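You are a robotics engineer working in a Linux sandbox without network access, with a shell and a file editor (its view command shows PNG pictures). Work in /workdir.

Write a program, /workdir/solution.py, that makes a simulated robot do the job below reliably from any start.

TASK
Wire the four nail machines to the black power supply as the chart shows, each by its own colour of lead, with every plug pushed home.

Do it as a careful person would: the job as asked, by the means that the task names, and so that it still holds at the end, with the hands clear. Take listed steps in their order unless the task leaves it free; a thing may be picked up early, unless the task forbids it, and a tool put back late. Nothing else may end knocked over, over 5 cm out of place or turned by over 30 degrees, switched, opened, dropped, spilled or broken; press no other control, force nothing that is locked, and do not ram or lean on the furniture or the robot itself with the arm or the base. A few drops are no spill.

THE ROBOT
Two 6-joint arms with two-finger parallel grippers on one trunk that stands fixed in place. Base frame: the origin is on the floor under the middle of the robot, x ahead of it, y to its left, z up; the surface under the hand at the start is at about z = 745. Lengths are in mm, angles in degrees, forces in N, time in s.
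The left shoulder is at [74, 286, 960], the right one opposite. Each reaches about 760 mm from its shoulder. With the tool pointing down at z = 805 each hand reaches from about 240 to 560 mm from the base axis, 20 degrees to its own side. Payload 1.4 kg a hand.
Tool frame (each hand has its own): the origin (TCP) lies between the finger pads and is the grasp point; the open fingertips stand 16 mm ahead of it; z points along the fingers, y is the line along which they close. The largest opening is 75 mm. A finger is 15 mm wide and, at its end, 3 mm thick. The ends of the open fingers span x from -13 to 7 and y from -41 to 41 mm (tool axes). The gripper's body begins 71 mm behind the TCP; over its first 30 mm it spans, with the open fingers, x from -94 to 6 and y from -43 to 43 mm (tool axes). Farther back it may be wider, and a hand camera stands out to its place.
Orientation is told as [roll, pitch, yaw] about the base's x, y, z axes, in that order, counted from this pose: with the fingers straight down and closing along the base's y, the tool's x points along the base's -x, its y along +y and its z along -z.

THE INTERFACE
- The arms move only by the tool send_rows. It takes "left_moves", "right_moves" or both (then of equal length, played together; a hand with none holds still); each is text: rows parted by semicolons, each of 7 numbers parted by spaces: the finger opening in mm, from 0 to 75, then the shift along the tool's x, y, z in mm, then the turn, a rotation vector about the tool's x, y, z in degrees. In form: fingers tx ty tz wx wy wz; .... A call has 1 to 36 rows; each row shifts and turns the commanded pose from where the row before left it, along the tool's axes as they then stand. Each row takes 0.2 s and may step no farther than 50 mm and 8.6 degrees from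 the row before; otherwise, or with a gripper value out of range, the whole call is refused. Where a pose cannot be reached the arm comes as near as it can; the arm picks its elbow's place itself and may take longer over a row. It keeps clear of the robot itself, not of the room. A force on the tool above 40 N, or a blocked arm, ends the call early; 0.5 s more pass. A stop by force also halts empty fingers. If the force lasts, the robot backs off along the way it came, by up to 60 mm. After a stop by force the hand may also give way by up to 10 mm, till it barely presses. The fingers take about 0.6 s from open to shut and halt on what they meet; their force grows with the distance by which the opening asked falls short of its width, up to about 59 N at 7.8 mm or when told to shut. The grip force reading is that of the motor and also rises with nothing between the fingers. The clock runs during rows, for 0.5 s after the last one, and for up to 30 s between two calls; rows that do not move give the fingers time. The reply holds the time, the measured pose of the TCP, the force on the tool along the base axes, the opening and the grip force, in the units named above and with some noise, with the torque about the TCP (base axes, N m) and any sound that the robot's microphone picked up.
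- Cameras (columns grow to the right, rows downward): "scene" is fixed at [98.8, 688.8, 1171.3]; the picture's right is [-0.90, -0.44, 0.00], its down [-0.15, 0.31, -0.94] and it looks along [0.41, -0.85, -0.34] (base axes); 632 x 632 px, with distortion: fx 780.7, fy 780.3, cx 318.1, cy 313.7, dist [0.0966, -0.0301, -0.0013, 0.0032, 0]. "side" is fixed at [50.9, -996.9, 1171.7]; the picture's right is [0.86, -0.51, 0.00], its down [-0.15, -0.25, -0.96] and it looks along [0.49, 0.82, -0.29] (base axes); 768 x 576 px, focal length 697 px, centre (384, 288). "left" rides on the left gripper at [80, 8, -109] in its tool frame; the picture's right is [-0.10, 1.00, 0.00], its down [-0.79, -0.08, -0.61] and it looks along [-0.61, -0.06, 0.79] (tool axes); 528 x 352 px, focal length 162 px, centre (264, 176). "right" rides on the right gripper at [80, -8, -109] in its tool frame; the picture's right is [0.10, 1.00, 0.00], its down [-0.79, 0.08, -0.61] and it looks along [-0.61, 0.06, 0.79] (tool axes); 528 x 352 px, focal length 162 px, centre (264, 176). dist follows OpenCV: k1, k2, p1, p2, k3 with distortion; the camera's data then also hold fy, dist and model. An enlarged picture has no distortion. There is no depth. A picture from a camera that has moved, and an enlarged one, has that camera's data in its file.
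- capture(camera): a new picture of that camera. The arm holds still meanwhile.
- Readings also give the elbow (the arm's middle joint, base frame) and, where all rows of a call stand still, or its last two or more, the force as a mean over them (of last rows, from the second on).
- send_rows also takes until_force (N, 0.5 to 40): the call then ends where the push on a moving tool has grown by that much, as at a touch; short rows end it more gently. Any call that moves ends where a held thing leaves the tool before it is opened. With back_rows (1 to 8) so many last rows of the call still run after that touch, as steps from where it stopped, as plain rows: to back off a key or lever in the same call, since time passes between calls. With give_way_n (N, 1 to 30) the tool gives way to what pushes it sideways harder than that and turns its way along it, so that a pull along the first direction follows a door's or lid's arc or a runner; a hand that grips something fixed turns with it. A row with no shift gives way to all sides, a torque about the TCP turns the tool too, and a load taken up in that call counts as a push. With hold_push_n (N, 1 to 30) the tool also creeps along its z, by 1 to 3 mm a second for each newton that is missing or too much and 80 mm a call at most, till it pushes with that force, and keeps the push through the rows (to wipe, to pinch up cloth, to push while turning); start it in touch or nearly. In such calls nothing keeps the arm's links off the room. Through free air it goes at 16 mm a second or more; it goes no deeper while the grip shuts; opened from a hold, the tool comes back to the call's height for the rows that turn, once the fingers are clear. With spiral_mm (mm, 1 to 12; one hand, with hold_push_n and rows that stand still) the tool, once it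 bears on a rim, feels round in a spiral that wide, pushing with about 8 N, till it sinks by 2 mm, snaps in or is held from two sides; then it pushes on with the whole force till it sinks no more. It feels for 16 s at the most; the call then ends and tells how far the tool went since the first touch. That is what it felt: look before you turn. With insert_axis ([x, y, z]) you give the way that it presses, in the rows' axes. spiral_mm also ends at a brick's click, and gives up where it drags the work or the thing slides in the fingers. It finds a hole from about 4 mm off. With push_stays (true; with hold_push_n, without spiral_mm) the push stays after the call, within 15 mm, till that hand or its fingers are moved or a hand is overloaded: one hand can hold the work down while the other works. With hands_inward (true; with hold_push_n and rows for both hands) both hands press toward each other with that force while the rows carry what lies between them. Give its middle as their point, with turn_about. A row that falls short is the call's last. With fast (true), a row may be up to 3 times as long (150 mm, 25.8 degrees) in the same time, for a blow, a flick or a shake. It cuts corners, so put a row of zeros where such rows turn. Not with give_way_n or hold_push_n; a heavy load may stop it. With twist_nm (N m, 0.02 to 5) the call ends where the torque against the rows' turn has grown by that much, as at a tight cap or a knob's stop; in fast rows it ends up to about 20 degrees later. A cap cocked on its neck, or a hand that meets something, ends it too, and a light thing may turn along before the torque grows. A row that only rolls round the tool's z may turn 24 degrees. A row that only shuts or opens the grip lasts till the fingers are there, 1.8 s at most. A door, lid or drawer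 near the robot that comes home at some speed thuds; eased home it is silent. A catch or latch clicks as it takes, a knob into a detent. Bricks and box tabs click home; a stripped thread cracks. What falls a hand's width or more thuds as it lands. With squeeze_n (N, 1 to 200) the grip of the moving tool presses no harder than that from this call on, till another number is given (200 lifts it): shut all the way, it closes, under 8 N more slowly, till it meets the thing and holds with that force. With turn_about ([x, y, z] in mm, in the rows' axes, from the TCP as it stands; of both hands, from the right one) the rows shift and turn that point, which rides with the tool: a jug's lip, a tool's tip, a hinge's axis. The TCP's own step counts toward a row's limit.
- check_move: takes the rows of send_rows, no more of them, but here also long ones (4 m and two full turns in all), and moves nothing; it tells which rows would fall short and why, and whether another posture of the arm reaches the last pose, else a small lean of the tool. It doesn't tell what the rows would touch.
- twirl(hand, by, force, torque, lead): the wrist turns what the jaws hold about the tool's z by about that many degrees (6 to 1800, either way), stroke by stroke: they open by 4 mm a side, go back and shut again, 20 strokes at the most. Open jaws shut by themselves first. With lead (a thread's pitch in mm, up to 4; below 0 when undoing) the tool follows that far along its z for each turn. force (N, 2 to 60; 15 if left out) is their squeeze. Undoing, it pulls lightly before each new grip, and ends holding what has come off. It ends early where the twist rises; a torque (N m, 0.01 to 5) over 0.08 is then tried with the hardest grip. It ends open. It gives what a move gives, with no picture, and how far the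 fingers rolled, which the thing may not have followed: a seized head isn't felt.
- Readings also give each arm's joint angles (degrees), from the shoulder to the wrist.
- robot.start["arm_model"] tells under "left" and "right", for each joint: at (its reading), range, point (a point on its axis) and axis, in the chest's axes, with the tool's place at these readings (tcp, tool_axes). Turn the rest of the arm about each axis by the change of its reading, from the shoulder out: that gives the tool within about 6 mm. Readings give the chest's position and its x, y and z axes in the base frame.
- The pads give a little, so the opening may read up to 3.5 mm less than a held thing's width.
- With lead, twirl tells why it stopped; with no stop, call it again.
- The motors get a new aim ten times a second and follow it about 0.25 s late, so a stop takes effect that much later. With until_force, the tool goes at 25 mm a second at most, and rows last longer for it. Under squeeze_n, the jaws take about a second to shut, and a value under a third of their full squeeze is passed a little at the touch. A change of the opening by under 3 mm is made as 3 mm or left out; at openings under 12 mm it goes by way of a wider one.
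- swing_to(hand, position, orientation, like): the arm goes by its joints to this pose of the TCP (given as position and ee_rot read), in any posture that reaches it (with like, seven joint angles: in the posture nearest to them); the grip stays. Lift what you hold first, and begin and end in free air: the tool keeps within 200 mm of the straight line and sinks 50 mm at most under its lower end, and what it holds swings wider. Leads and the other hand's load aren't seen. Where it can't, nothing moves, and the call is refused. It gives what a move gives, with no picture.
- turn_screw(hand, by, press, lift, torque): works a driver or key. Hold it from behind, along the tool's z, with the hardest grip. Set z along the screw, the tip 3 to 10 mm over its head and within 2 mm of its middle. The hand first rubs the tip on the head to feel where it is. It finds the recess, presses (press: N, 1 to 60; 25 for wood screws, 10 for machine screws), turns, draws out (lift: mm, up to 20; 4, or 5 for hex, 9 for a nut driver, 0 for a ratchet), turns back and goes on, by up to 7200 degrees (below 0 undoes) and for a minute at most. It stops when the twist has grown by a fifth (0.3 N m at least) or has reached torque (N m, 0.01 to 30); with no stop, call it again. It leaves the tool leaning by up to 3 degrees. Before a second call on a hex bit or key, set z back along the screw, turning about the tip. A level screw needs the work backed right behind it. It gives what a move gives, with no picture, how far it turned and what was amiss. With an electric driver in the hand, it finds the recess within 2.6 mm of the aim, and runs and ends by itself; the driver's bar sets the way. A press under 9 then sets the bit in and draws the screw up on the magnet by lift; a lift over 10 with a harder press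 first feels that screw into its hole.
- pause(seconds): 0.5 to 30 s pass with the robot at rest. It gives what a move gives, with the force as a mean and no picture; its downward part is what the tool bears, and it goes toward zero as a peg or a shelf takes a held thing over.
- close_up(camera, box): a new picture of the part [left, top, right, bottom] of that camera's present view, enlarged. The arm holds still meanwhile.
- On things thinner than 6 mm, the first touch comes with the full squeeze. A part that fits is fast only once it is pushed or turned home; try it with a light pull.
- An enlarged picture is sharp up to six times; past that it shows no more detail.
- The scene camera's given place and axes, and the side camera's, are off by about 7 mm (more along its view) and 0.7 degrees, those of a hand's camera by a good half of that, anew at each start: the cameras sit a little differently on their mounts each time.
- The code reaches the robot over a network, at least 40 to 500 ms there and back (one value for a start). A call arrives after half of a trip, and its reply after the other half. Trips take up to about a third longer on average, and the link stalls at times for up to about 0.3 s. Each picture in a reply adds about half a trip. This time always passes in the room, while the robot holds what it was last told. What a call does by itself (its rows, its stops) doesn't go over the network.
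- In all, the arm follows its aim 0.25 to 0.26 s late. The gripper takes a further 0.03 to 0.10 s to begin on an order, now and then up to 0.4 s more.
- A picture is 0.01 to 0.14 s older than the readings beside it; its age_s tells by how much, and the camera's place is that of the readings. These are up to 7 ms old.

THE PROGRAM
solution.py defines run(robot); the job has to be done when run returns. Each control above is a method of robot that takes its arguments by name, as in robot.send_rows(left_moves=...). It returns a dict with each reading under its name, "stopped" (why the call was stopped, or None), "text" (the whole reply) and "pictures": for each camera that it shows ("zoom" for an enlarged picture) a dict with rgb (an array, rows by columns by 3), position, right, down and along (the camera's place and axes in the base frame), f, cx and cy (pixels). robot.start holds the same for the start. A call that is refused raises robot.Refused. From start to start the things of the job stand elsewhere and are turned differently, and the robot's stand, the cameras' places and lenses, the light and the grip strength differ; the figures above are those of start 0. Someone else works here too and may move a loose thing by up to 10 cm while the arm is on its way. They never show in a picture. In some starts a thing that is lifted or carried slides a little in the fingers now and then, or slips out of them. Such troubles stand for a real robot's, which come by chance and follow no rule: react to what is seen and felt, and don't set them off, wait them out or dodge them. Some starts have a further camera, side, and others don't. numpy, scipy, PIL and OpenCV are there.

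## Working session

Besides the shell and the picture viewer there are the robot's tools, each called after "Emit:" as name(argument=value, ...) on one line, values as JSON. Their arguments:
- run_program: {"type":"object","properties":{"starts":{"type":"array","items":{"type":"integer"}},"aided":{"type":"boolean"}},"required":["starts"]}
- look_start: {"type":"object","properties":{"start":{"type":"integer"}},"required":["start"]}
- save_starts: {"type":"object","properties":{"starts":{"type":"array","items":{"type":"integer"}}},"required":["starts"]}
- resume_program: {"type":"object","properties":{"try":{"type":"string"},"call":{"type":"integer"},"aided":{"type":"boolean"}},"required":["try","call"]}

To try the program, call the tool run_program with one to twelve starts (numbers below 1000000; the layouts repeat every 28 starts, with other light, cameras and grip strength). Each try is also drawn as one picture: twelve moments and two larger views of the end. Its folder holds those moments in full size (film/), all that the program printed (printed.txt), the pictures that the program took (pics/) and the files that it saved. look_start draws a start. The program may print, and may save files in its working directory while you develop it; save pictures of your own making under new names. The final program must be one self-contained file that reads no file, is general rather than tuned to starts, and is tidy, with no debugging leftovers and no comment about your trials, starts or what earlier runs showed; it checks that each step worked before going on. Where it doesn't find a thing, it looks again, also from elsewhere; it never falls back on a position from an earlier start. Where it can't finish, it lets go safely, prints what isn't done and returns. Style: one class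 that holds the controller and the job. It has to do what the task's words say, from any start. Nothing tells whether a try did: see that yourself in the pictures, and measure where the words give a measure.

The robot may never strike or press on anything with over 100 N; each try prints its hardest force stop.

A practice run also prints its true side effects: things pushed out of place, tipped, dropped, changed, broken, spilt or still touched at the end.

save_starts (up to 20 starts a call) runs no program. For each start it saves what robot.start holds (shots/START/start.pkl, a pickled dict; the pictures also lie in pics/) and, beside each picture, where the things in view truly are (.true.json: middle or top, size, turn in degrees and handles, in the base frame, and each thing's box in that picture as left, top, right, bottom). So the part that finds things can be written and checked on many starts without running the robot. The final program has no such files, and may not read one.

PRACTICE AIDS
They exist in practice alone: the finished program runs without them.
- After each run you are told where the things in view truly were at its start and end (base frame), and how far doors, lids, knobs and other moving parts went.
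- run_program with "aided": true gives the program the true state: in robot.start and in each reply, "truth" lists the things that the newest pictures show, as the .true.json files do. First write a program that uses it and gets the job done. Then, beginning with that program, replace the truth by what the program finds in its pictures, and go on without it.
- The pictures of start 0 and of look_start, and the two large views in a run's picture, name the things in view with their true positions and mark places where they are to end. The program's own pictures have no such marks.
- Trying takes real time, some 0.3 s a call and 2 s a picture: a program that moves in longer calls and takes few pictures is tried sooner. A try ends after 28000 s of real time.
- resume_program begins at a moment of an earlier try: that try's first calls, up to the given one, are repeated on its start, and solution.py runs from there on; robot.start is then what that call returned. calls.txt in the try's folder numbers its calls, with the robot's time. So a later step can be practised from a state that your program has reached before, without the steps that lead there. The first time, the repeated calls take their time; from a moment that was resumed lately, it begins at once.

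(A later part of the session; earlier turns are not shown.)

View /workdir/tmp/m.png

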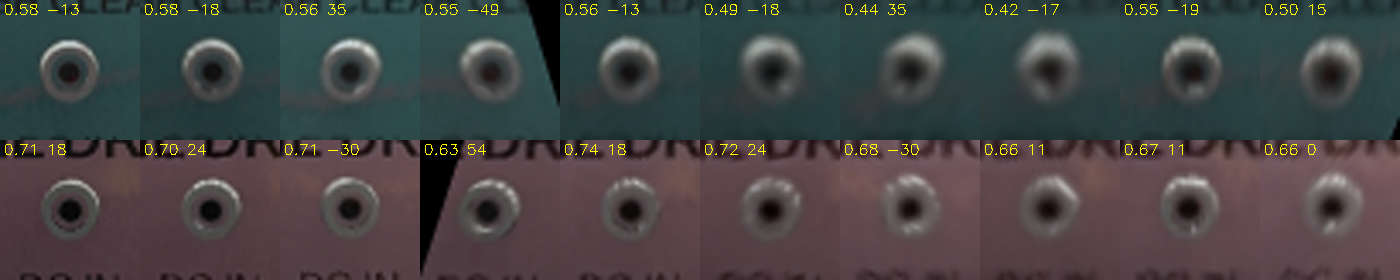

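```bash
cd /workdir && ls && wc -l src/* dev/*.py && cat build.sh && cat src/00_head.py src/10_arm.py
```

```text
__pycache__
build.sh
dev
pics
runs
shots
solution.py
src
start0
tmp
  212 src/00_head.py
  235 src/10_arm.py
  317 src/20_survey.py
    5 src/25_chart.py
  109 src/30_plugs.py
  150 src/40_plan.py
  195 src/50_act.py
    3 src/90_end.py
   68 dev/base.py
   21 dev/col.py
   22 dev/e2.py
    4 dev/ed.py
   40 dev/geo.py
   10 dev/hist.py
   44 dev/kfit.py
   22 dev/kfit2.py
   12 dev/lead.py
   16 dev/mont.py
    8 dev/plot.py
   19 dev/reach.py
   39 dev/rec.py
   34 dev/replay.py
   75 dev/sfm.py
   17 dev/t1.py
   22 dev/t2.py
   23 dev/t3.py
   17 dev/t4.py
    5 dev/t5.py
   12 dev/t6.py
   19 dev/t7.py
   26 dev/top.py
    2 dev/x.py
   13 dev/y.py
 1816 total
#!/bin/bash
cd /workdir; if [ -z "$1" ]; then cat src/*.py > solution.py; else cat src/*.py dev/rec.py dev/$1.py > solution.py; fi; python3 -m py_compile solution.py
"""Wire the four nail machines to the power supply as the chart shows.

Lengths are in mm and poses are 4x4 matrices. The job is worked out in the bench
frame: the base frame, levelled and shifted so that the bench top is z = 0.
"""
from itertools import combinations, permutations, product
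from types import SimpleNamespace as Record

import cv2
import numpy as np
from scipy import ndimage, sparse
from scipy.spatial.transform import Rotation

UP = np.array([0.0, 0.0, 1.0])
TOOL_DOWN = np.diag([-1.0, 1.0, -1.0])
JOINTS = [0, 1, 3, 4, 5, 6]  # the readings that belong to real joints
STIFFNESS = np.array([70e3, 70e3, 70e3, 9e3, 9e3, 9e3])  # of the joints, N mm a radian
BENCH_GUESS = 745.0

# Paints: hue, its tolerance, least and greatest saturation.
LEADS = {"red": (358, 13, 0.5, 1.0), "green": (122, 28, 0.33, 1.0),
         "yellow": (47, 13, 0.52, 1.0), "blue": (223, 16, 0.42, 1.0)}
MACHINES = {"nail drill": (352, 20, 0.17, 0.5), "wax warmer": (282, 32, 0.15, 0.6),
            "brush cleaner": (172, 24, 0.2, 0.75)}
WHITE_MACHINE, SUPPLY = "dust fan", "power supply"

# A plug is measured from its shoulder, where the metal barrel leaves the body.
PLUG_RADIUS = 6.0
BARREL = 9.0
BODY = ((0.0, 6.0), (-28.0, 6.0))  # (place along the axis, radius)
RELIEF = ((-28.0, 4.1), (-38.0, 2.8))
SOCKET_HEIGHT = 34.0
SOCKET_RADII = (3.2, 5.4, 8.8, 11.5)  # hole, gap, metal ring, surrounding face
# Blocks behind a socket: half their width, from and to which depth, height.
MACHINE_SIZE = ((55, 1, 110, 66), (45, 8, 85, 106))
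OUTLET_SIZE = ((32, 1, 220, 66),)
PLUGGED_SIZE = ((6, -45, 0, 41),)

TILT = 35.0  # lean of the hand that keeps its body off the machines
OPENING = 22.0
FINGER_END = np.array([-0.5, 0.0, 16.0])  # the middle of the fingers' ends, in tool axes
BODY_HOLD, NECK_HOLD = -13.0, -36.0  # where along a plug the fingers' ends can take it
# Grips: where, whether the hand faces against the plug, and its lean. Only the first can push a plug in.
PLUGGING = Record(hold=BODY_HOLD, flip=0, tilt=TILT)
GRIPS = [PLUGGING] + [Record(hold=hold, flip=flip, tilt=tilt)
                      for hold, flip, tilt in product((BODY_HOLD, NECK_HOLD), (0, 180), (25, 5))]
ORDER = ("blue", "red", "yellow", "green")
STRAIN = 16.0  # the hand trails its command by more than this only where something holds it back
FLEX = 0.33  # mm by which the arm bends for each newton without the motors reading it
# Balls (x, y, z, radius) in tool axes that cover the fingers, the gripper's body, the wrist and the camera.
HAND = np.array([(x, side * y, z, r) for side in (-1, 1) for x, y, z, r in (
    (3, 13, 13, 3), (-5, 13, 13, 3), (-22, 18, -8, 4), (-42, 24, -31, 5), (-78, 30, -53, 6), (0, 20, -25, 6),
    (0, 30, -55, 6), (-84, 34, -80, 11), (-44, 34, -80, 11), (-4, 34, -80, 11), (-44, 0, -125, 33),
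    (-44, 0, -170, 42), (35, 4, -120, 9), (87, 6, -118, 20))], float)


def unit(v):
    return v / np.linalg.norm(v, axis=-1, keepdims=True)


def turn(vector):
    return cv2.Rodrigues(np.asarray(vector, float))[0]


def turn_of(matrix):
    return Rotation.from_matrix(matrix).as_rotvec()


def pose(rotation, position):
    result = np.eye(4)
    result[:3, :3], result[:3, 3] = rotation, position
    return result


def inverse(frame):
    return pose(frame[:3, :3].T, -frame[:3, :3].T @ frame[:3, 3])


def apply(frame, points):
    return points @ frame[:3, :3].T + frame[:3, 3]


def shifted(frame, shift):
    return pose(frame[:3, :3], frame[:3, 3] + shift)


def heading(yaw):
    return np.array([np.cos(np.radians(yaw)), np.sin(np.radians(yaw)), 0.0])


def yaw_of(vector):
    return np.degrees(np.arctan2(vector[1], vector[0]))


def wrap(angle):
    return (angle + 180) % 360 - 180


def attitude(yaw, tilt, roll=0.0):
    """Tool axes that face yaw, the fingers leaning forward by tilt and sideways by roll."""
    yaw, tilt, roll = np.radians([yaw, tilt, roll])
    return turn([0, 0, yaw]) @ turn([roll, 0, 0]) @ turn([0, -tilt, 0]) @ TOOL_DOWN


def difference(goal, frame):
    """The shift and the rotation vector that lead from frame to goal."""
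    return goal[:3, 3] - frame[:3, 3], turn_of(goal[:3, :3] @ frame[:3, :3].T)


def line(start, goal, step, angle=7.0):
    """Evenly spaced poses after start, up to goal."""
    shift, spin = difference(goal, start)
    count = int(np.ceil(max(1, np.linalg.norm(shift) / step, np.degrees(np.linalg.norm(spin)) / angle)))
    return [pose(turn(spin * k) @ start[:3, :3], start[:3, 3] + shift * k)
            for k in np.arange(1, count + 1) / count]


def project(view, points):
    """Pixel (column, row) of points; what lies behind the camera falls far outside."""
    local = (points - view.camera[:3, 3]) @ view.camera[:3, :3]
    return local[..., :2] / np.maximum(local[..., 2:], 1.0) * view.f + view.centre


def sight(view, pixels):
    """Directions of pixels in the camera's own axes."""
    flat = (np.asarray(pixels, float) - view.centre) / view.f
    return unit(np.concatenate([flat, np.ones_like(flat[..., :1])], axis=-1))


def sample(image, pixels):
    return cv2.remap(image, pixels.astype(np.float32), None, cv2.INTER_LINEAR)


def in_sight(view, pixels):
    """Which pixels lie in the picture and clear of the camera's own gripper."""
    x, y = np.moveaxis((pixels - view.centre) / view.f, -1, 0)
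    hand = (y > -0.22) & (np.abs(x) < np.minimum(0.65 * (y + 0.3), 0.6) + view.opening / 280)
    return ~hand & (pixels >= 0).all(-1) & (pixels <= np.array(view.rgb.shape[1::-1]) - 1).all(-1)


def between_fingers(view, points):
    """Which points the camera sees through the gap between fingers that hold a plug."""
    eye, points = apply(inverse(view.tool), view.camera[:3, 3]), apply(inverse(view.tool), points)
    clear = True
    for normal, offset, half in (([1, 0, 0], 6.0, 6.8), ([1, 0, -0.87], -21.0, 5.3)):
        share = (offset - eye @ normal) / ((points - eye) @ normal)
        clear = clear & (np.abs(eye[1] + share * (points[..., 1] - eye[1])) < half)
    return clear


def grid(origin, across, down, columns, rows):
    """Points of a plane, laid out like a picture."""
    return origin + np.multiply.outer(rows, down)[:, None] + np.multiply.outer(columns, across)[None]


def meeting(origins, directions):
    """The point nearest to a bundle of rays, or to each of several bundles."""
    normal = np.eye(3) * (1 + 1e-9) - directions[..., :, None] * directions[..., None, :]
    return np.linalg.solve(normal.sum(-3), (normal @ origins[..., None]).sum(-3))[..., 0]


def crossings(origins, rays, height, within):
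    """Points near a height in which three or more rays meet, the best supported first."""
    origins, rays, places = np.reshape(origins, (-1, 3)), np.reshape(rays, (-1, 3)), []
    pairs = np.argwhere(np.triu(np.abs(rays @ rays.T) < 0.97))
    points = meeting(origins[pairs], rays[pairs])
    close = np.linalg.norm(np.cross(points - origins[pairs[:, 0]], rays[pairs[:, 0]]), axis=1) < 1.8
    points = points[close & (np.abs(points[:, 2] - height) < within)]
    support = np.linalg.norm(np.cross(points[:, None] - origins, rays), axis=2) < 1.8
    while len(support) and support.sum(1).max() >= 3:
        best = support[support.sum(1).argmax()].copy()
        point = meeting(origins[best], rays[best])
        if (rays[best] @ rays[best].T).min() < 0.97:
            places.append(point)
        support &= ~best & (np.linalg.norm(np.cross(point - origins, rays), axis=1) > 5)
    return places


def painted(rgb, paint):
    """Where a picture shows a paint."""
    hue, tolerance, least, greatest = paint
    h, s, v = np.moveaxis(cv2.cvtColor(rgb.astype(np.float32) / 255, cv2.COLOR_RGB2HSV), -1, 0)
    return (np.abs(wrap(h - hue)) < tolerance) & (s >= least) & (s <= greatest) & (s * v > 0.06)


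def cabled(rgb, but=None):
    """Where a picture shows any lead, but for one colour."""
    masks = [painted(rgb, (hue, tolerance, 0.75 * least, 1.0))
             for colour, (hue, tolerance, least, _) in LEADS.items() if colour != but]
    return np.any(masks, axis=0).astype(np.float32)


def strength(rgb, paint):
    """How much of a paint each pixel holds; grey, white and black hold none."""
    h, s, v = np.moveaxis(cv2.cvtColor(rgb.astype(np.float32) / 255, cv2.COLOR_RGB2HSV), -1, 0)
    return s * v * np.exp(-0.5 * (wrap(h - paint[0]) / paint[1]) ** 2) * np.minimum(1, s / paint[2])


def summit(values, index):
    """The place of a sampled peak, to a fraction of a sample."""
    if not 0 < index < len(values) - 1:
        return float(index)
    before, top, after = values[index - 1:index + 2]
    return index + 0.5 * (after - before) / max(2 * top - before - after, 1e-9)


def likeness(a, b):
    """Normalised correlation."""
    a, b = a - a.mean(), b - b.mean()
    return float((a * b).sum() / (np.sqrt((a * a).sum() * (b * b).sum()) + 1e-9))


class Wirer:
    """The controller of both arms and the wiring job."""

    # What an arm's readings miss: six joint zeros, the camera's shift and turn on its mount,
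    # the sag of the shoulder and of two wrist joints per mm of lever, and the first joint's play.
    ERROR_MEAN = np.r_[np.zeros(12), 1.8e-5, 9e-5, 14e-5, 0.002]
    ERROR_SPREAD = np.r_[0.02, 0.012, 0.012, [0.05] * 3, 3, 3, 6, [0.005] * 3, 0.6e-5, 3e-5, 5e-5, 0.0006]

    def __init__(self, robot):
        self.robot = robot
        self.level = pose(np.eye(3), -BENCH_GUESS * UP)
        self.arms = [self.make_arm("left", 1), self.make_arm("right", -1)]
        self.views, self.links = [], []
        self.inlets, self.outlets = [], []
        self.row = None
        self.failures = []
        self.take(robot.start)
        for arm in self.arms:
            arm.aim = arm.read

    # ---- arm model

    def make_arm(self, name, side):
        start = self.robot.start
        model = start["arm_model"][name]
        chest = pose(np.array(start["chest axes"]).T, start["chest position"])
        tool = pose(turn(turn_of(np.array(model["tool_axes"]).T)), model["tcp"])
        angles = np.radians(model["at"])[JOINTS]
        picture = start["pictures"][name]
        return Record(
            name=name, side=side, rest=angles, rest_tool=chest @ tool, angles=angles,
            limits=np.radians(model["range"])[JOINTS],
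            points=apply(chest, np.array(model["point"])[JOINTS]),
            axes=unit(np.array(model["axis"])[JOINTS] @ chest[:3, :3].T),
            mount=inverse(self.reading(start, name)) @ self.camera_of(picture),
            f=picture["f"], size=np.array(picture["rgb"].shape[1::-1]), gains=np.ones(3),
            error=self.ERROR_MEAN.copy(), play=0.0, opening=start[name + "_gripper_width"], held=None)

    @staticmethod
    def reading(reply, name):
        rotation = Rotation.from_euler("xyz", reply[name + "_ee_rot"], degrees=True).as_matrix()
        return pose(rotation @ TOOL_DOWN, reply[name + "_position"])

    @staticmethod
    def camera_of(picture):
        axes = np.c_[picture["right"], picture["down"], picture["along"]]
        return pose(turn(turn_of(axes)), picture["position"])

    @staticmethod
    def chain(arm, angles):
        """The tool's pose and each joint's point and axis at these angles (base frame)."""
        rotation, shift = np.eye(3), np.zeros(3)
        points, axes = np.empty((6, 3)), np.empty((6, 3))
        for k in range(6):
            points[k], axes[k] = rotation @ arm.points[k] + shift, rotation @ arm.axes[k]
            rotation = rotation @ turn(arm.axes[k] * (angles[k] - arm.rest[k]))
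            shift = points[k] - rotation @ arm.points[k]
        return pose(rotation, shift) @ arm.rest_tool, points, axes

    def solve(self, arm, goal):
        """True joint angles for a pose of the tool, or None where it is too far."""
        goal = inverse(self.level) @ goal
        bearing = yaw_of(apply(goal, np.array([-44.0, 0, -166])) - arm.points[0])
        sense = np.sign(arm.axes[0, 2])
        angles = np.radians([sense * bearing, 45, 80, 40, 90, sense * wrap(bearing - yaw_of(-goal[:3, 0]))])
        for _ in range(16):
            tool, points, axes = self.chain(arm, angles)
            shift, spin = difference(goal, tool)
            miss = np.r_[shift, 200 * spin]
            if np.abs(miss).max() < 0.2:
                return angles
            slope = np.vstack([np.cross(axes, tool[:3, 3] - points).T, 200 * axes.T])
            step = np.linalg.solve(slope.T @ slope + 25 * np.eye(6), slope.T @ miss)
            angles = angles + step * min(1.0, 0.6 / np.abs(step).max())
        return None

    def reach(self, arm, goal):
        """Degrees that the tightest joint has left at a pose; negative where it is out of reach."""
        angles = self.solve(arm, goal)
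        if angles is None:
            return -90.0
        room = np.minimum(angles - arm.limits[:, 0], arm.limits[:, 1] - angles) - np.abs(arm.error[:6])
        return min(np.degrees(room).min(), np.degrees(angles[2]) - 28)

    def correction(self, arm, angles, play, error):
        """The motion from where the motors read the hand to where it truly is (base frame)."""
        tool, points, axes = self.chain(arm, angles)
        lever = np.sum(np.cross(points[5] + 25 * tool[:3, 2] - points, -UP) * axes, axis=1)
        true = angles + error[:6]
        true[[1, 3, 4]] += error[12:15] * lever[[1, 3, 4]]
        true[0] += error[15] * play
        return self.chain(arm, true)[0] @ inverse(tool)

    def tool(self, arm):
        return self.level @ self.correction(arm, arm.angles, arm.play, arm.error) @ arm.read

    def as_read(self, arm, goal):
        """What the motors have to read for the tool to be truly at goal."""
        angles = self.solve(arm, goal)
        angles = arm.angles if angles is None else angles - arm.error[:6]
        return inverse(self.level @ self.correction(arm, angles, arm.play, arm.error)) @ goal

    def bearing(self, arm, read, point, force):
        """The aim that makes the soft joints hold a read pose while the tool pushes with a force at a point."""
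        angles = self.solve(arm, self.level @ read)
        angles = arm.angles if angles is None else angles
        tool, points, axes = self.chain(arm, angles)
        torques = np.cross(axes, apply(inverse(self.level), point) - points) @ (force @ self.level[:3, :3])
        return self.chain(arm, angles + torques / STIFFNESS)[0] @ inverse(tool) @ read

    def take(self, reply):
        """Keep the readings of a reply."""
        for arm in self.arms:
            angles = np.radians(reply[arm.name + "_joint angles"])[JOINTS]
            arm.play = np.clip(arm.play - (angles[0] - arm.angles[0]) / self.ERROR_MEAN[15], -1, 1)
            arm.angles, arm.read = angles, self.reading(reply, arm.name)
            arm.width = reply[arm.name + "_gripper_width"]
            arm.force = np.array(reply[arm.name + "_contact_force"])
        self.heard = reply.get("heard") or ""

    def other(self, arm):
        return self.arms[arm is self.arms[0]]

    # ---- motion

    def send(self, arm, aims):
        """Lead the commanded pose through some aims; False if the robot stopped early."""
        for first in range(0, len(aims), 36):
            rows = []
            for aim in aims[first:first + 36]:
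                step = inverse(arm.aim) @ aim
                numbers = [arm.opening, *step[:3, 3], *np.degrees(turn_of(step[:3, :3]))]
                rows.append(" ".join(f"{number:.3f}" for number in numbers))
                arm.aim = aim
            reply = self.robot.send_rows(**{arm.name + "_moves": "; ".join(rows)})
            self.take(reply)
            if reply["stopped"] or "out of reach" in reply["text"]:
                arm.aim = arm.read
            if reply["stopped"]:
                return False
        return True

    def lag(self, arm):
        """How far the command is ahead of the hand."""
        return self.level[:3, :3] @ (arm.aim - arm.read)[:3, 3]

    def move(self, arm, goals, step=30.0):
        """Go along straight lines through poses; a carried lead that pulls taut turns the hand back."""
        aims = [arm.aim]
        for goal in goals:
            aims += line(aims[-1], self.as_read(arm, goal), min(step, 20) if arm.held else step, 8.0)
        if not arm.held:
            return self.send(arm, aims[1:] + aims[-1:])
        done = 0
        for k in range(1, len(aims)):
            if k + 1 == len(aims) or np.linalg.norm((aims[k] - aims[done])[:3, 3]) > 35:
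                if not self.send(arm, aims[done + 1:k + 1]) or arm.width < 2:
                    return False
                if np.linalg.norm(self.lag(arm)) > STRAIN:
                    self.log("  STRAIN", self.lag(arm))
                    self.send(arm, aims[max(0, done - 1):k][::-1])
                    return False
                done = k
        return True

    def nudge(self, arm, shift, spin=np.zeros(3)):
        """Shift and turn the commanded pose from where it is."""
        back = self.level[:3, :3].T
        aim = pose(turn(back @ spin) @ arm.aim[:3, :3], arm.aim[:3, 3] + back @ shift)
        return self.send(arm, line(arm.aim, aim, 5.0))

    def creep(self, arm, goal, way, within, pace=3.0):
        """Advance along way to goal in small steps, working off what friction leaves to the sides."""
        for _ in range(16):
            shift = (goal - self.tool(arm))[:3, 3]
            ahead = shift @ way
            aside = shift - ahead * way
            off = np.linalg.norm(aside)
            if (ahead < 1 and off < within) or np.linalg.norm(self.lag(arm)) > 0.7 * STRAIN:
                break
            step = np.clip(0.8 * ahead, -pace, pace * np.clip(2.5 - off / within, 0, 1))
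            if not self.nudge(arm, step * way + aside * min(0.6, 3 / off)):
                return False
        return True

    def grip(self, arm, opening, rows=1):
        arm.opening = opening
        self.send(arm, [arm.aim] * rows)

    def clearance(self, goal, spare=None):
        """The hand's least distance from the machines, the supply and their plugs, but for that in spare."""
        centres, least = apply(goal, HAND[:, :3]), 99.0
        for socket in self.inlets + self.outlets:
            if np.linalg.norm(socket.centre - goal[:3, 3]) < 330:
                depth = (centres - socket.centre) @ socket.axis
                across = np.abs((centres - socket.centre) @ np.cross(socket.axis, UP))
                for half, front, back, top in socket.size + PLUGGED_SIZE * bool(socket.plug and socket is not spare):
                    out = np.array([across - half, np.maximum(front - depth, depth - back), centres[:, 2] - top])
                    least = min(least, np.min(np.linalg.norm(np.maximum(out, 0), axis=0) - HAND[:, 3]))
        return least

    def swing(self, arm, start, goal):
        """Poses on the straight line from start to goal, turning the way that the wrist can."""
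        first, last = self.solve(arm, start), self.solve(arm, goal)
        if first is None or last is None:
            return line(start, goal, 40, 16)
        count = int(max(np.degrees(np.abs(last - first).max()) / 15, np.linalg.norm((goal - start)[:3, 3]) / 55)) + 1
        return [pose((self.level @ self.chain(arm, first + k * (last - first))[0])[:3, :3],
                     (start + k * (goal - start))[:3, 3]) for k in np.arange(1, count + 1) / count]

    def travel(self, arm, goal):
        """Go to a pose by the lowest way that the arm can follow clear of the station."""
        start, routes = self.tool(arm), []
        for height, retreat in product((75, 110, 150), (0, 50, 100)):
            back = -retreat * self.row.ahead if self.row else 0
            ends = [shifted(end, max(0, height - end[2, 3]) * UP + back * (self.clearance(end) < 60))
                    for end in (start, goal)]
            route = [ends[0], *self.swing(arm, *ends), goal]
            flaw = max(max(0, 15 - self.clearance(stop)) + max(0, -self.reach(arm, stop)) / 10 for stop in route[:-1])
            routes.append((flaw, len(routes), route))
            if flaw == 0:
                break
        route = min(routes)[2]
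        return self.move(arm, [b for a, b in zip([start] + route, route) if np.abs(a - b).max() > 0.01 or b is goal])

    def park(self, arm):
        goal = pose(attitude(0, 5), [260, 420 * arm.side, 230])
        if np.linalg.norm((self.tool(arm) - goal)[:3, 3]) > 30:
            self.travel(arm, goal)

    def go(self, arm, goal):
        """Travel with the other arm out of the way."""
        self.park(self.other(arm))
        return self.travel(arm, goal)
```

```bash
cd /workdir && cat src/20_survey.py src/25_chart.py
```

```text
    # ---- pictures and self-calibration

    def look(self, arm, at=None, zoom=1.0):
        """A picture of the hand's camera, enlarged about a point if one is given."""
        view = Record(arm=arm, angles=arm.angles, play=arm.play, opening=arm.width, read=arm.read @ arm.mount,
                      f=arm.f, centre=arm.size / 2)
        if at is None:
            reply = self.robot.capture(camera=arm.name)
        else:
            self.locate(view)
            half = arm.size / zoom / 2
            middle = np.clip(project(view, at), half, arm.size - half)
            box = [int(round(edge)) for edge in np.r_[middle - half, middle + half]]
            reply = self.robot.close_up(camera=arm.name, box=box)
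        picture = reply["pictures"][arm.name if at is None else "zoom"]
        view.rgb = np.clip(picture["rgb"] * arm.gains, 0, 255).astype(np.uint8)
        view.f, view.centre = picture["f"], np.array([picture["cx"], picture["cy"]]) - 0.5
        view.read = self.camera_of(picture)
        self.locate(view)
        return view

    def locate(self, view):
        """Work out where the tool and the camera truly were for a view."""
        arm, error = view.arm, view.arm.error
        view.tool = self.level @ self.correction(arm, view.angles, view.play, error) @ view.read @ inverse(arm.mount)
        view.camera = view.tool @ pose(turn(error[9:12]) @ arm.mount[:3, :3], arm.mount[:3, 3] + error[6:9])

    def remember(self, view):
        """Add a view to the survey and link its features with those of the earlier ones."""
        rows, columns = np.indices(view.rgb.shape[:2])
        mask = in_sight(view, np.dstack([columns, rows])).astype(np.uint8)
        sift = cv2.SIFT_create(nfeatures=800, contrastThreshold=0.015)
        spots, keys = sift.detectAndCompute(cv2.cvtColor(view.rgb, cv2.COLOR_RGB2GRAY), mask)
        if len(spots) < 20:
            return
        view.keys = np.sqrt(keys / keys.sum(1, keepdims=True))
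        view.rays = sight(view, np.array([spot.pt for spot in spots]) - 0.25)
        view.first = sum(len(earlier.rays) for earlier in self.views)
        self.links += [self.match(view, earlier) + [view.first, earlier.first] for earlier in self.views]
        self.views.append(view)

    @staticmethod
    def match(first, second):
        """Pairs of features in which two views see the same things."""
        alike = first.keys @ second.keys.T
        best = alike.argmax(1)
        runner_up, winner = (1 - np.partition(alike, -2, axis=1)[:, -2:]).T
        keep = np.flatnonzero((winner < 0.64 * runner_up) & (alike.argmax(0)[best] == np.arange(len(best))))
        pairs = np.c_[keep, best[keep]]
        if len(pairs) < 18:
            return pairs[:0]
        a, b = first.rays[pairs[:, 0]], second.rays[pairs[:, 1]]
        _, fits = cv2.findEssentialMat(a[:, :2] / a[:, 2:], b[:, :2] / b[:, 2:], np.eye(3),
                                       cv2.USAC_FAST, 0.99, 0.004, 100)
        return pairs[:0] if fits is None or np.count_nonzero(fits) < 16 else pairs[fits.ravel() > 0]

    def tracks(self):
        """Features that were seen from three or more places: (thing, view, ray) of each sighting."""
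        links, rays = np.concatenate(self.links), np.concatenate([view.rays for view in self.views])
        owner = np.repeat(np.arange(len(self.views)), [len(view.rays) for view in self.views])
        graph = sparse.coo_matrix((np.ones(len(links)), links.T), shape=(len(rays),) * 2)
        thing = sparse.csgraph.connected_components(graph, directed=False)[1]
        stand = np.unique([view.angles for view in self.views], axis=0, return_inverse=True)[1].ravel()
        views, stands = (np.bincount(np.unique(np.c_[thing, by], axis=0)[:, 0]) for by in (owner, stand[owner]))
        keep = ((stands >= 3) & (views == np.bincount(thing)))[thing]
        return np.unique(thing[keep], return_inverse=True)[1], owner[keep], rays[keep]

    def calibrate(self):
        """Choose both arms' errors so that the rays to each feature meet; False if they still miss."""
        thing, owner, rays = self.tracks()
        if len(thing) < 200:
            return False
        member = sparse.csr_matrix((np.ones(len(thing)), (thing, np.arange(len(thing)))))
        weights = np.ones((len(thing), 1))

        def misses(guess):
            for arm, part in zip(self.arms, guess.reshape(2, -1)):
                arm.error = self.ERROR_MEAN + part * self.ERROR_SPREAD
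            for view in self.views:
                self.locate(view)
            cameras = np.array([view.camera for view in self.views])[owner]
            eyes, lines = cameras[:, :3, 3], np.einsum("nij,nj->ni", cameras[:, :3, :3], rays)
            normal = (np.eye(3) * (1 + 1e-8) - lines[:, :, None] * lines[:, None, :]) * weights[:, None] ** 2
            points = np.linalg.solve((member @ normal.reshape(-1, 9)).reshape(-1, 3, 3),
                                     (member @ np.einsum("nij,nj->ni", normal, eyes))[..., None])[..., 0]
            return np.cross(lines, unit(points[thing] - eyes))

        guess = np.concatenate([(arm.error - self.ERROR_MEAN) / self.ERROR_SPREAD for arm in self.arms])
        for scale in (0.05, 0.02, 0.01, 0.005, 0.003, 0.003, 0.002, 0.002, 0.002, 0.002):
            weights = 1 / (1 + np.sum(misses(guess) ** 2, 1, keepdims=True) / (2 * scale) ** 2) / (3 * scale)
            miss = (misses(guess) * weights).ravel()
            slope = np.array([(misses(guess + 1e-4 * step) * weights).ravel() - miss
                              for step in np.eye(len(guess))]) / 1e-4
            guess = guess - np.linalg.solve(slope @ slope.T + np.eye(len(guess)), slope @ miss + guess)
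        self.dbg = np.sqrt(np.diag(np.linalg.inv(slope @ slope.T + np.eye(len(guess))))), len(thing), np.median(np.linalg.norm(misses(guess), axis=1))
        return np.median(np.linalg.norm(misses(guess), axis=1)) < 0.005

    # ---- the station

    def overview(self, higher):
        """Look over the bench from high up, in many postures of each arm."""
        postures = [(300, 330, 230, 0, 5, 0), (330, 380, 200, 40, 25, -15), (370, 300, 180, -55, 30, 10),
                    (380, 180, 170, 30, 35, 15), (340, 130, 170, -90, 20, -15), (390, 130, 170, -10, 0, 0),
                    (330, 200, 180, -20, 25, -28), (350, 280, 170, -10, 30, 28), (380, 330, 170, -5, 0, 0)]
        for arm in self.arms:
            arm.opening = 0
            self.move(arm, [pose(attitude(0, 5), [300, 330 * arm.side, 230])])
        for arm in self.arms:
            for x, y, z, yaw, tilt, roll in postures:
                goal = pose(attitude(yaw * arm.side, tilt, roll * arm.side), [x, y * arm.side, z + higher])
                if self.reach(arm, goal) > 0:
                    self.move(arm, [goal])
                    self.remember(self.look(arm))

    def balance(self):
        """Take each camera's colour cast out, by the grey of the bench."""
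        points = grid(np.zeros(3), heading(0), heading(90), np.arange(320, 480, 8), np.arange(-300, 500, 8))
        for arm in self.arms:
            views = [view for view in self.views if view.arm is arm]
            seen = np.concatenate([sample(v.rgb, project(v, points))[in_sight(v, project(v, points))] for v in views])
            seen = seen[(seen.max(1) > 50) & (seen.min(1) > 0.7 * seen.max(1))]
            gains = 1 / np.median(seen / seen.mean(1, keepdims=True), axis=0)
            arm.gains = arm.gains * gains
            for view in views:
                view.rgb = np.clip(view.rgb * gains, 0, 255).astype(np.uint8)

    def find_row(self):
        """The line of the machines' fronts, roughly, from where the views agree on their colours."""
        points = grid(np.zeros(3), heading(0), heading(90), np.arange(0, 900, 6), np.arange(-900, 900, 6))
        shares = []
        for height in (12, 50):
            seen, votes = 3, 0
            for view in self.views:
                pixels = project(view, points + height * UP)
                flat, clear = sample(view.rgb, pixels), in_sight(view, pixels)
                seen = seen + clear
                votes = votes + np.array([painted(flat, paint) & clear for paint in MACHINES.values()])
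            shares.append(ndimage.uniform_filter(votes / seen, (1, 3, 3)))
        shares = ndimage.uniform_filter(np.min(shares, axis=0), (1, 9, 9)).reshape(len(MACHINES), -1)
        if shares.max(1).min() < 0.15:
            return None
        points, places = points.reshape(-1, 3), []
        for share in shares:
            near = np.linalg.norm(points - points[share.argmax()], axis=1) < 90
            places.append(points[near & (share > 0.7 * share.max())].mean(0))
        middle = np.mean(places, axis=0)
        ahead = np.cross(np.linalg.svd(places - middle)[2][0], UP)
        ahead *= np.sign(ahead @ middle)
        right = np.cross(ahead, UP)
        spread = (places - middle) @ right
        self.dbg2 = shares.max(1), np.array(places)[:, :2].ravel()
        return Record(middle=middle + right * (spread.max() + spread.min()) / 2 - 25 * ahead,
                      ahead=ahead, right=right, half=np.ptp(spread) / 2)

    def sweep(self, distance, height):
        """Look at the fronts from close by, all along the row."""
        row = self.row
        for arm in self.arms:
            self.park(self.other(arm))
            for k, along in enumerate(np.linspace(-row.half - 40, row.half + 40, 11) * arm.side):
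                spot = row.middle + along * row.right
                for back, roll in product((distance, distance + 50), (0, 25)):
                    goal = pose(attitude(yaw_of(row.ahead) - 22 * (-1) ** k * arm.side, TILT, -roll * arm.side),
                                spot - back * row.ahead + height * UP)
                    if goal[1, 3] * arm.side > -90 and self.reach(arm, goal) > 3:
                        self.move(arm, [goal])
                        self.remember(self.look(arm))
                        self.remember(self.look(arm, spot + 20 * row.ahead + SOCKET_HEIGHT * UP, 2.2))
                        break

    @staticmethod
    def ringness(patch, clear, scale):
        """How well the rings of a socket explain the clear part of a face (scale: pixels a mm) about each pixel."""
        reach = np.arange(-int(12 * scale), int(12 * scale) + 1) / scale
        radius = np.hypot(*np.meshgrid(reach, reach))
        zones = np.diff([0 * radius] + [np.clip((edge - radius) * scale + 0.5, 0, 1) for edge in SOCKET_RADII], axis=0)
        tones = np.log(patch / 100 + 0.15)
        layers = (np.dstack([tones, np.sum(tones ** 2, 2), np.ones(clear.shape)]) * clear[..., None]).astype(np.float32)
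        sums = np.array([cv2.filter2D(layers, -1, zone / zones.sum()) for zone in zones])
        areas = np.maximum(sums[..., 4], 1e-4)
        flat = np.sum(sums[..., :3].sum(0) ** 2, 2) / areas.sum(0)
        explained = np.sum(np.sum(sums[..., :3] ** 2, 3) / areas, 0) - flat
        hole, _, ring, _ = sums[..., :3].mean(3) / areas
        seen = np.min(areas / (zones.sum((1, 2), keepdims=True) / zones.sum()), 0)
        return explained / (sums[..., 3].sum(0) - flat + 0.004 * areas.sum(0)) * (ring > hole + 0.2) * (seen > 0.3)

    def rings(self, view, origin, axis, width, height, scale):
        """Socket-like spots about origin on the upright plane across axis, best first: (score, point)."""
        right = np.cross(axis, UP)
        columns, rows = (np.arange(-half - 12, half + 12.01, 1 / scale) for half in (width, height))
        points = grid(origin, right, -UP, columns, rows)
        pixels = project(view, points)
        clear = in_sight(view, pixels) | (view.opening > 8 and between_fingers(view, points))
        score = self.ringness(sample(view.rgb, pixels), clear, scale)
        edge = int(12 * scale)
        peaks = (score == ndimage.maximum_filter(score, int(8 * scale))) & (score > 0.4)
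        found = [(score[i, j], origin + right * (columns[0] + summit(score[i], j) / scale)
                  - UP * (rows[0] + summit(score[:, j], i) / scale))
                 for i, j in np.argwhere(peaks[edge:-edge, edge:-edge]) + edge]
        return sorted(found, key=lambda spot: -spot[0])

    def find_sockets(self):
        """Places where the rays to socket-like spots in several views meet."""
        row, origins, rays = self.row, [], []
        for view in self.views:
            eye, spots = view.camera[:3, 3], []
            for depth in (-30, 5, 40, 80, 120):
                foot = row.middle + row.right * ((eye - row.middle) @ row.right) + depth * row.ahead
                spots += self.rings(view, foot + SOCKET_HEIGHT * UP, row.ahead, 220, 30, 1.0)
            own = []
            for score, point in sorted(spots, key=lambda spot: -spot[0]):
                if score > 0.55 and all(np.linalg.norm(unit(point - eye) - ray) > 0.02 for ray in own):
                    own.append(unit(point - eye))
            origins += [eye] * len(own)
            rays += own
        return [place for place in crossings(origins, rays, SOCKET_HEIGHT, 25)
                if abs((place - row.middle) @ row.ahead) < 150]

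    def facing(self, point, axis, count):
        """The survey's sharpest views of a spot on a front."""
        def sharpness(view):
            way = point - view.camera[:3, 3]
            return in_sight(view, project(view, point)) * view.f * (unit(way) @ axis) / np.linalg.norm(way)
        return [view for view in sorted(self.views, key=sharpness)[-count:] if sharpness(view) > 0]

    def front_of(self, place):
        """Whose front a socket is in, by the colour beside it."""
        points = grid(place, self.row.right, UP, np.r_[-28:-13:2, 14:29:2], np.arange(-8, 5, 3))
        colour = np.median([sample(view.rgb, project(view, points)) for view in self.facing(place, self.row.ahead, 4)],
                           axis=(0, 1, 2)).reshape(1, 1, 3)
        names = [name for name, paint in MACHINES.items() if painted(colour, paint).all()]
        self.dbg3.append(colour.ravel())
        return names[0] if names else WHITE_MACHINE if colour.mean() > 60 else SUPPLY

    def front_axis(self, place):
        """The way into a machine: the turn of its front at which all views show its name alike."""
        views = self.facing(place, self.row.ahead, 7)
        yaws, scores = yaw_of(self.row.ahead) + np.arange(-20, 20.1, 1.0), []
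        for yaw in yaws:
            points = grid(place + heading(yaw), heading(yaw - 90), UP, np.arange(-48, 48.1), np.arange(10, 29))
            pixels = [project(view, points) for view in views]
            faces = [ndimage.gaussian_gradient_magnitude(sample(view.rgb, p).mean(2), 1) for view, p in zip(views, pixels)]
            if not scores:
                clear = [ndimage.binary_erosion(in_sight(view, p), iterations=4, border_value=1) for view, p in zip(views, pixels)]
            scores.append(sum(likeness(a[m & n], b[m & n]) * np.mean(m & n)
                              for (a, m), (b, n) in combinations(zip(faces, clear), 2) if (m & n).any()))
        return heading(yaws[0] + summit(scores, int(np.argmax(scores))))

    def level_bench(self, sockets):
        """Tilt and shift the frame so that plugs and sockets lie at their heights; returns that motion."""
        points = [place - SOCKET_HEIGHT * UP for place in sockets]
        height = np.median(points, axis=0)[2]
        self.reframe(pose(np.eye(3), -height * UP))
        points = [point - height * UP for point in points]
        for colour in LEADS:
            seen = [(view.camera[:3, 3], unit(self.middle(plug) - view.camera[:3, 3]))
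                    for view in self.views if view.f < 1.1 * view.arm.f
                    for plug in self.spot_plugs(view, colour) if plug.scores[0] > 0.75]
            if seen:
                points += [place - PLUG_RADIUS * UP for place in crossings(*zip(*seen), PLUG_RADIUS, 15)[:2]]
        points = np.array(points)
        middle = points.mean(0) * [1, 1, 0]
        terms, weights = np.c_[(points - middle)[:, :2], np.ones(len(points))], np.ones(len(points))
        for _ in range(8):
            plane = np.linalg.solve(terms.T * weights @ terms + np.diag([600, 600, 0]), terms.T * weights @ points[:, 2])
            weights = 1 / (1 + (points[:, 2] - terms @ plane) ** 2)
        self.dbg4 = height, np.degrees(plane[:2]), points[:, 2] - terms @ plane
        rotation = turn([-plane[1], plane[0], 0])
        motion = pose(rotation, middle - rotation @ (middle + plane[2] * UP))
        self.reframe(motion)
        return motion @ pose(np.eye(3), -height * UP)

    def reframe(self, motion):
        self.level = motion @ self.level
        for view in self.views:
            self.locate(view)

    def map_station(self):
        """Name the sockets and note the bodies they are in; False unless all eight were found."""
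        fronts = {}
        self.dbg3 = []
        for place in self.find_sockets():
            fronts.setdefault(self.front_of(place), []).append(place)
        names = [*MACHINES, WHITE_MACHINE]
        if any(name not in fronts for name in names) or len(fronts.get(SUPPLY, [])) < 4:
            return False
        outlets = sorted(fronts[SUPPLY][:4], key=lambda place: place @ self.row.right)
        if np.ptp(np.diff(outlets, axis=0), axis=0).max() > 6:
            return False
        places = np.array([fronts[name][0] for name in names] + outlets)
        inlets, outlets = apply(self.level_bench(places), places).reshape(2, 4, 3)
        right = np.linalg.svd((inlets - inlets.mean(0)) * [1, 1, 0])[2][0]
        self.row.right = right * np.sign(right @ self.row.right)
        self.row.ahead, self.row.middle = np.cross(UP, self.row.right), inlets.mean(0) * [1, 1, 0]
        self.inlets = [Record(name=name, centre=place, axis=self.front_axis(place), size=MACHINE_SIZE, plug=None)
                       for name, place in zip(names, inlets)]
        axis = unit(np.cross(UP, [-3, -1, 1, 3] @ outlets))
        self.outlets = [Record(name=f"outlet {k + 1}", centre=place, axis=axis, size=OUTLET_SIZE, plug=None)
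                        for k, place in enumerate(outlets)]
        return True

    def survey(self):
        """Calibrate the arms and map the station, looking again from elsewhere if need be."""
        for attempt, (distance, height) in enumerate([(60, 130), (100, 140), (30, 150)]):
            if attempt != 1 or self.row is None:
                self.overview(25 * attempt)
                if not self.calibrate():
                    continue
                self.balance()
                self.row = self.find_row()
            if self.row is not None:
                self.sweep(distance, height)
                if self.calibrate() and self.map_station():
                    return True
        return False


    def read_chart(self):
        for socket, colour in zip(self.inlets + self.outlets, "red yellow blue green blue yellow green red".split()):
            socket.colour, socket.regrips = colour, 0
        return True
```

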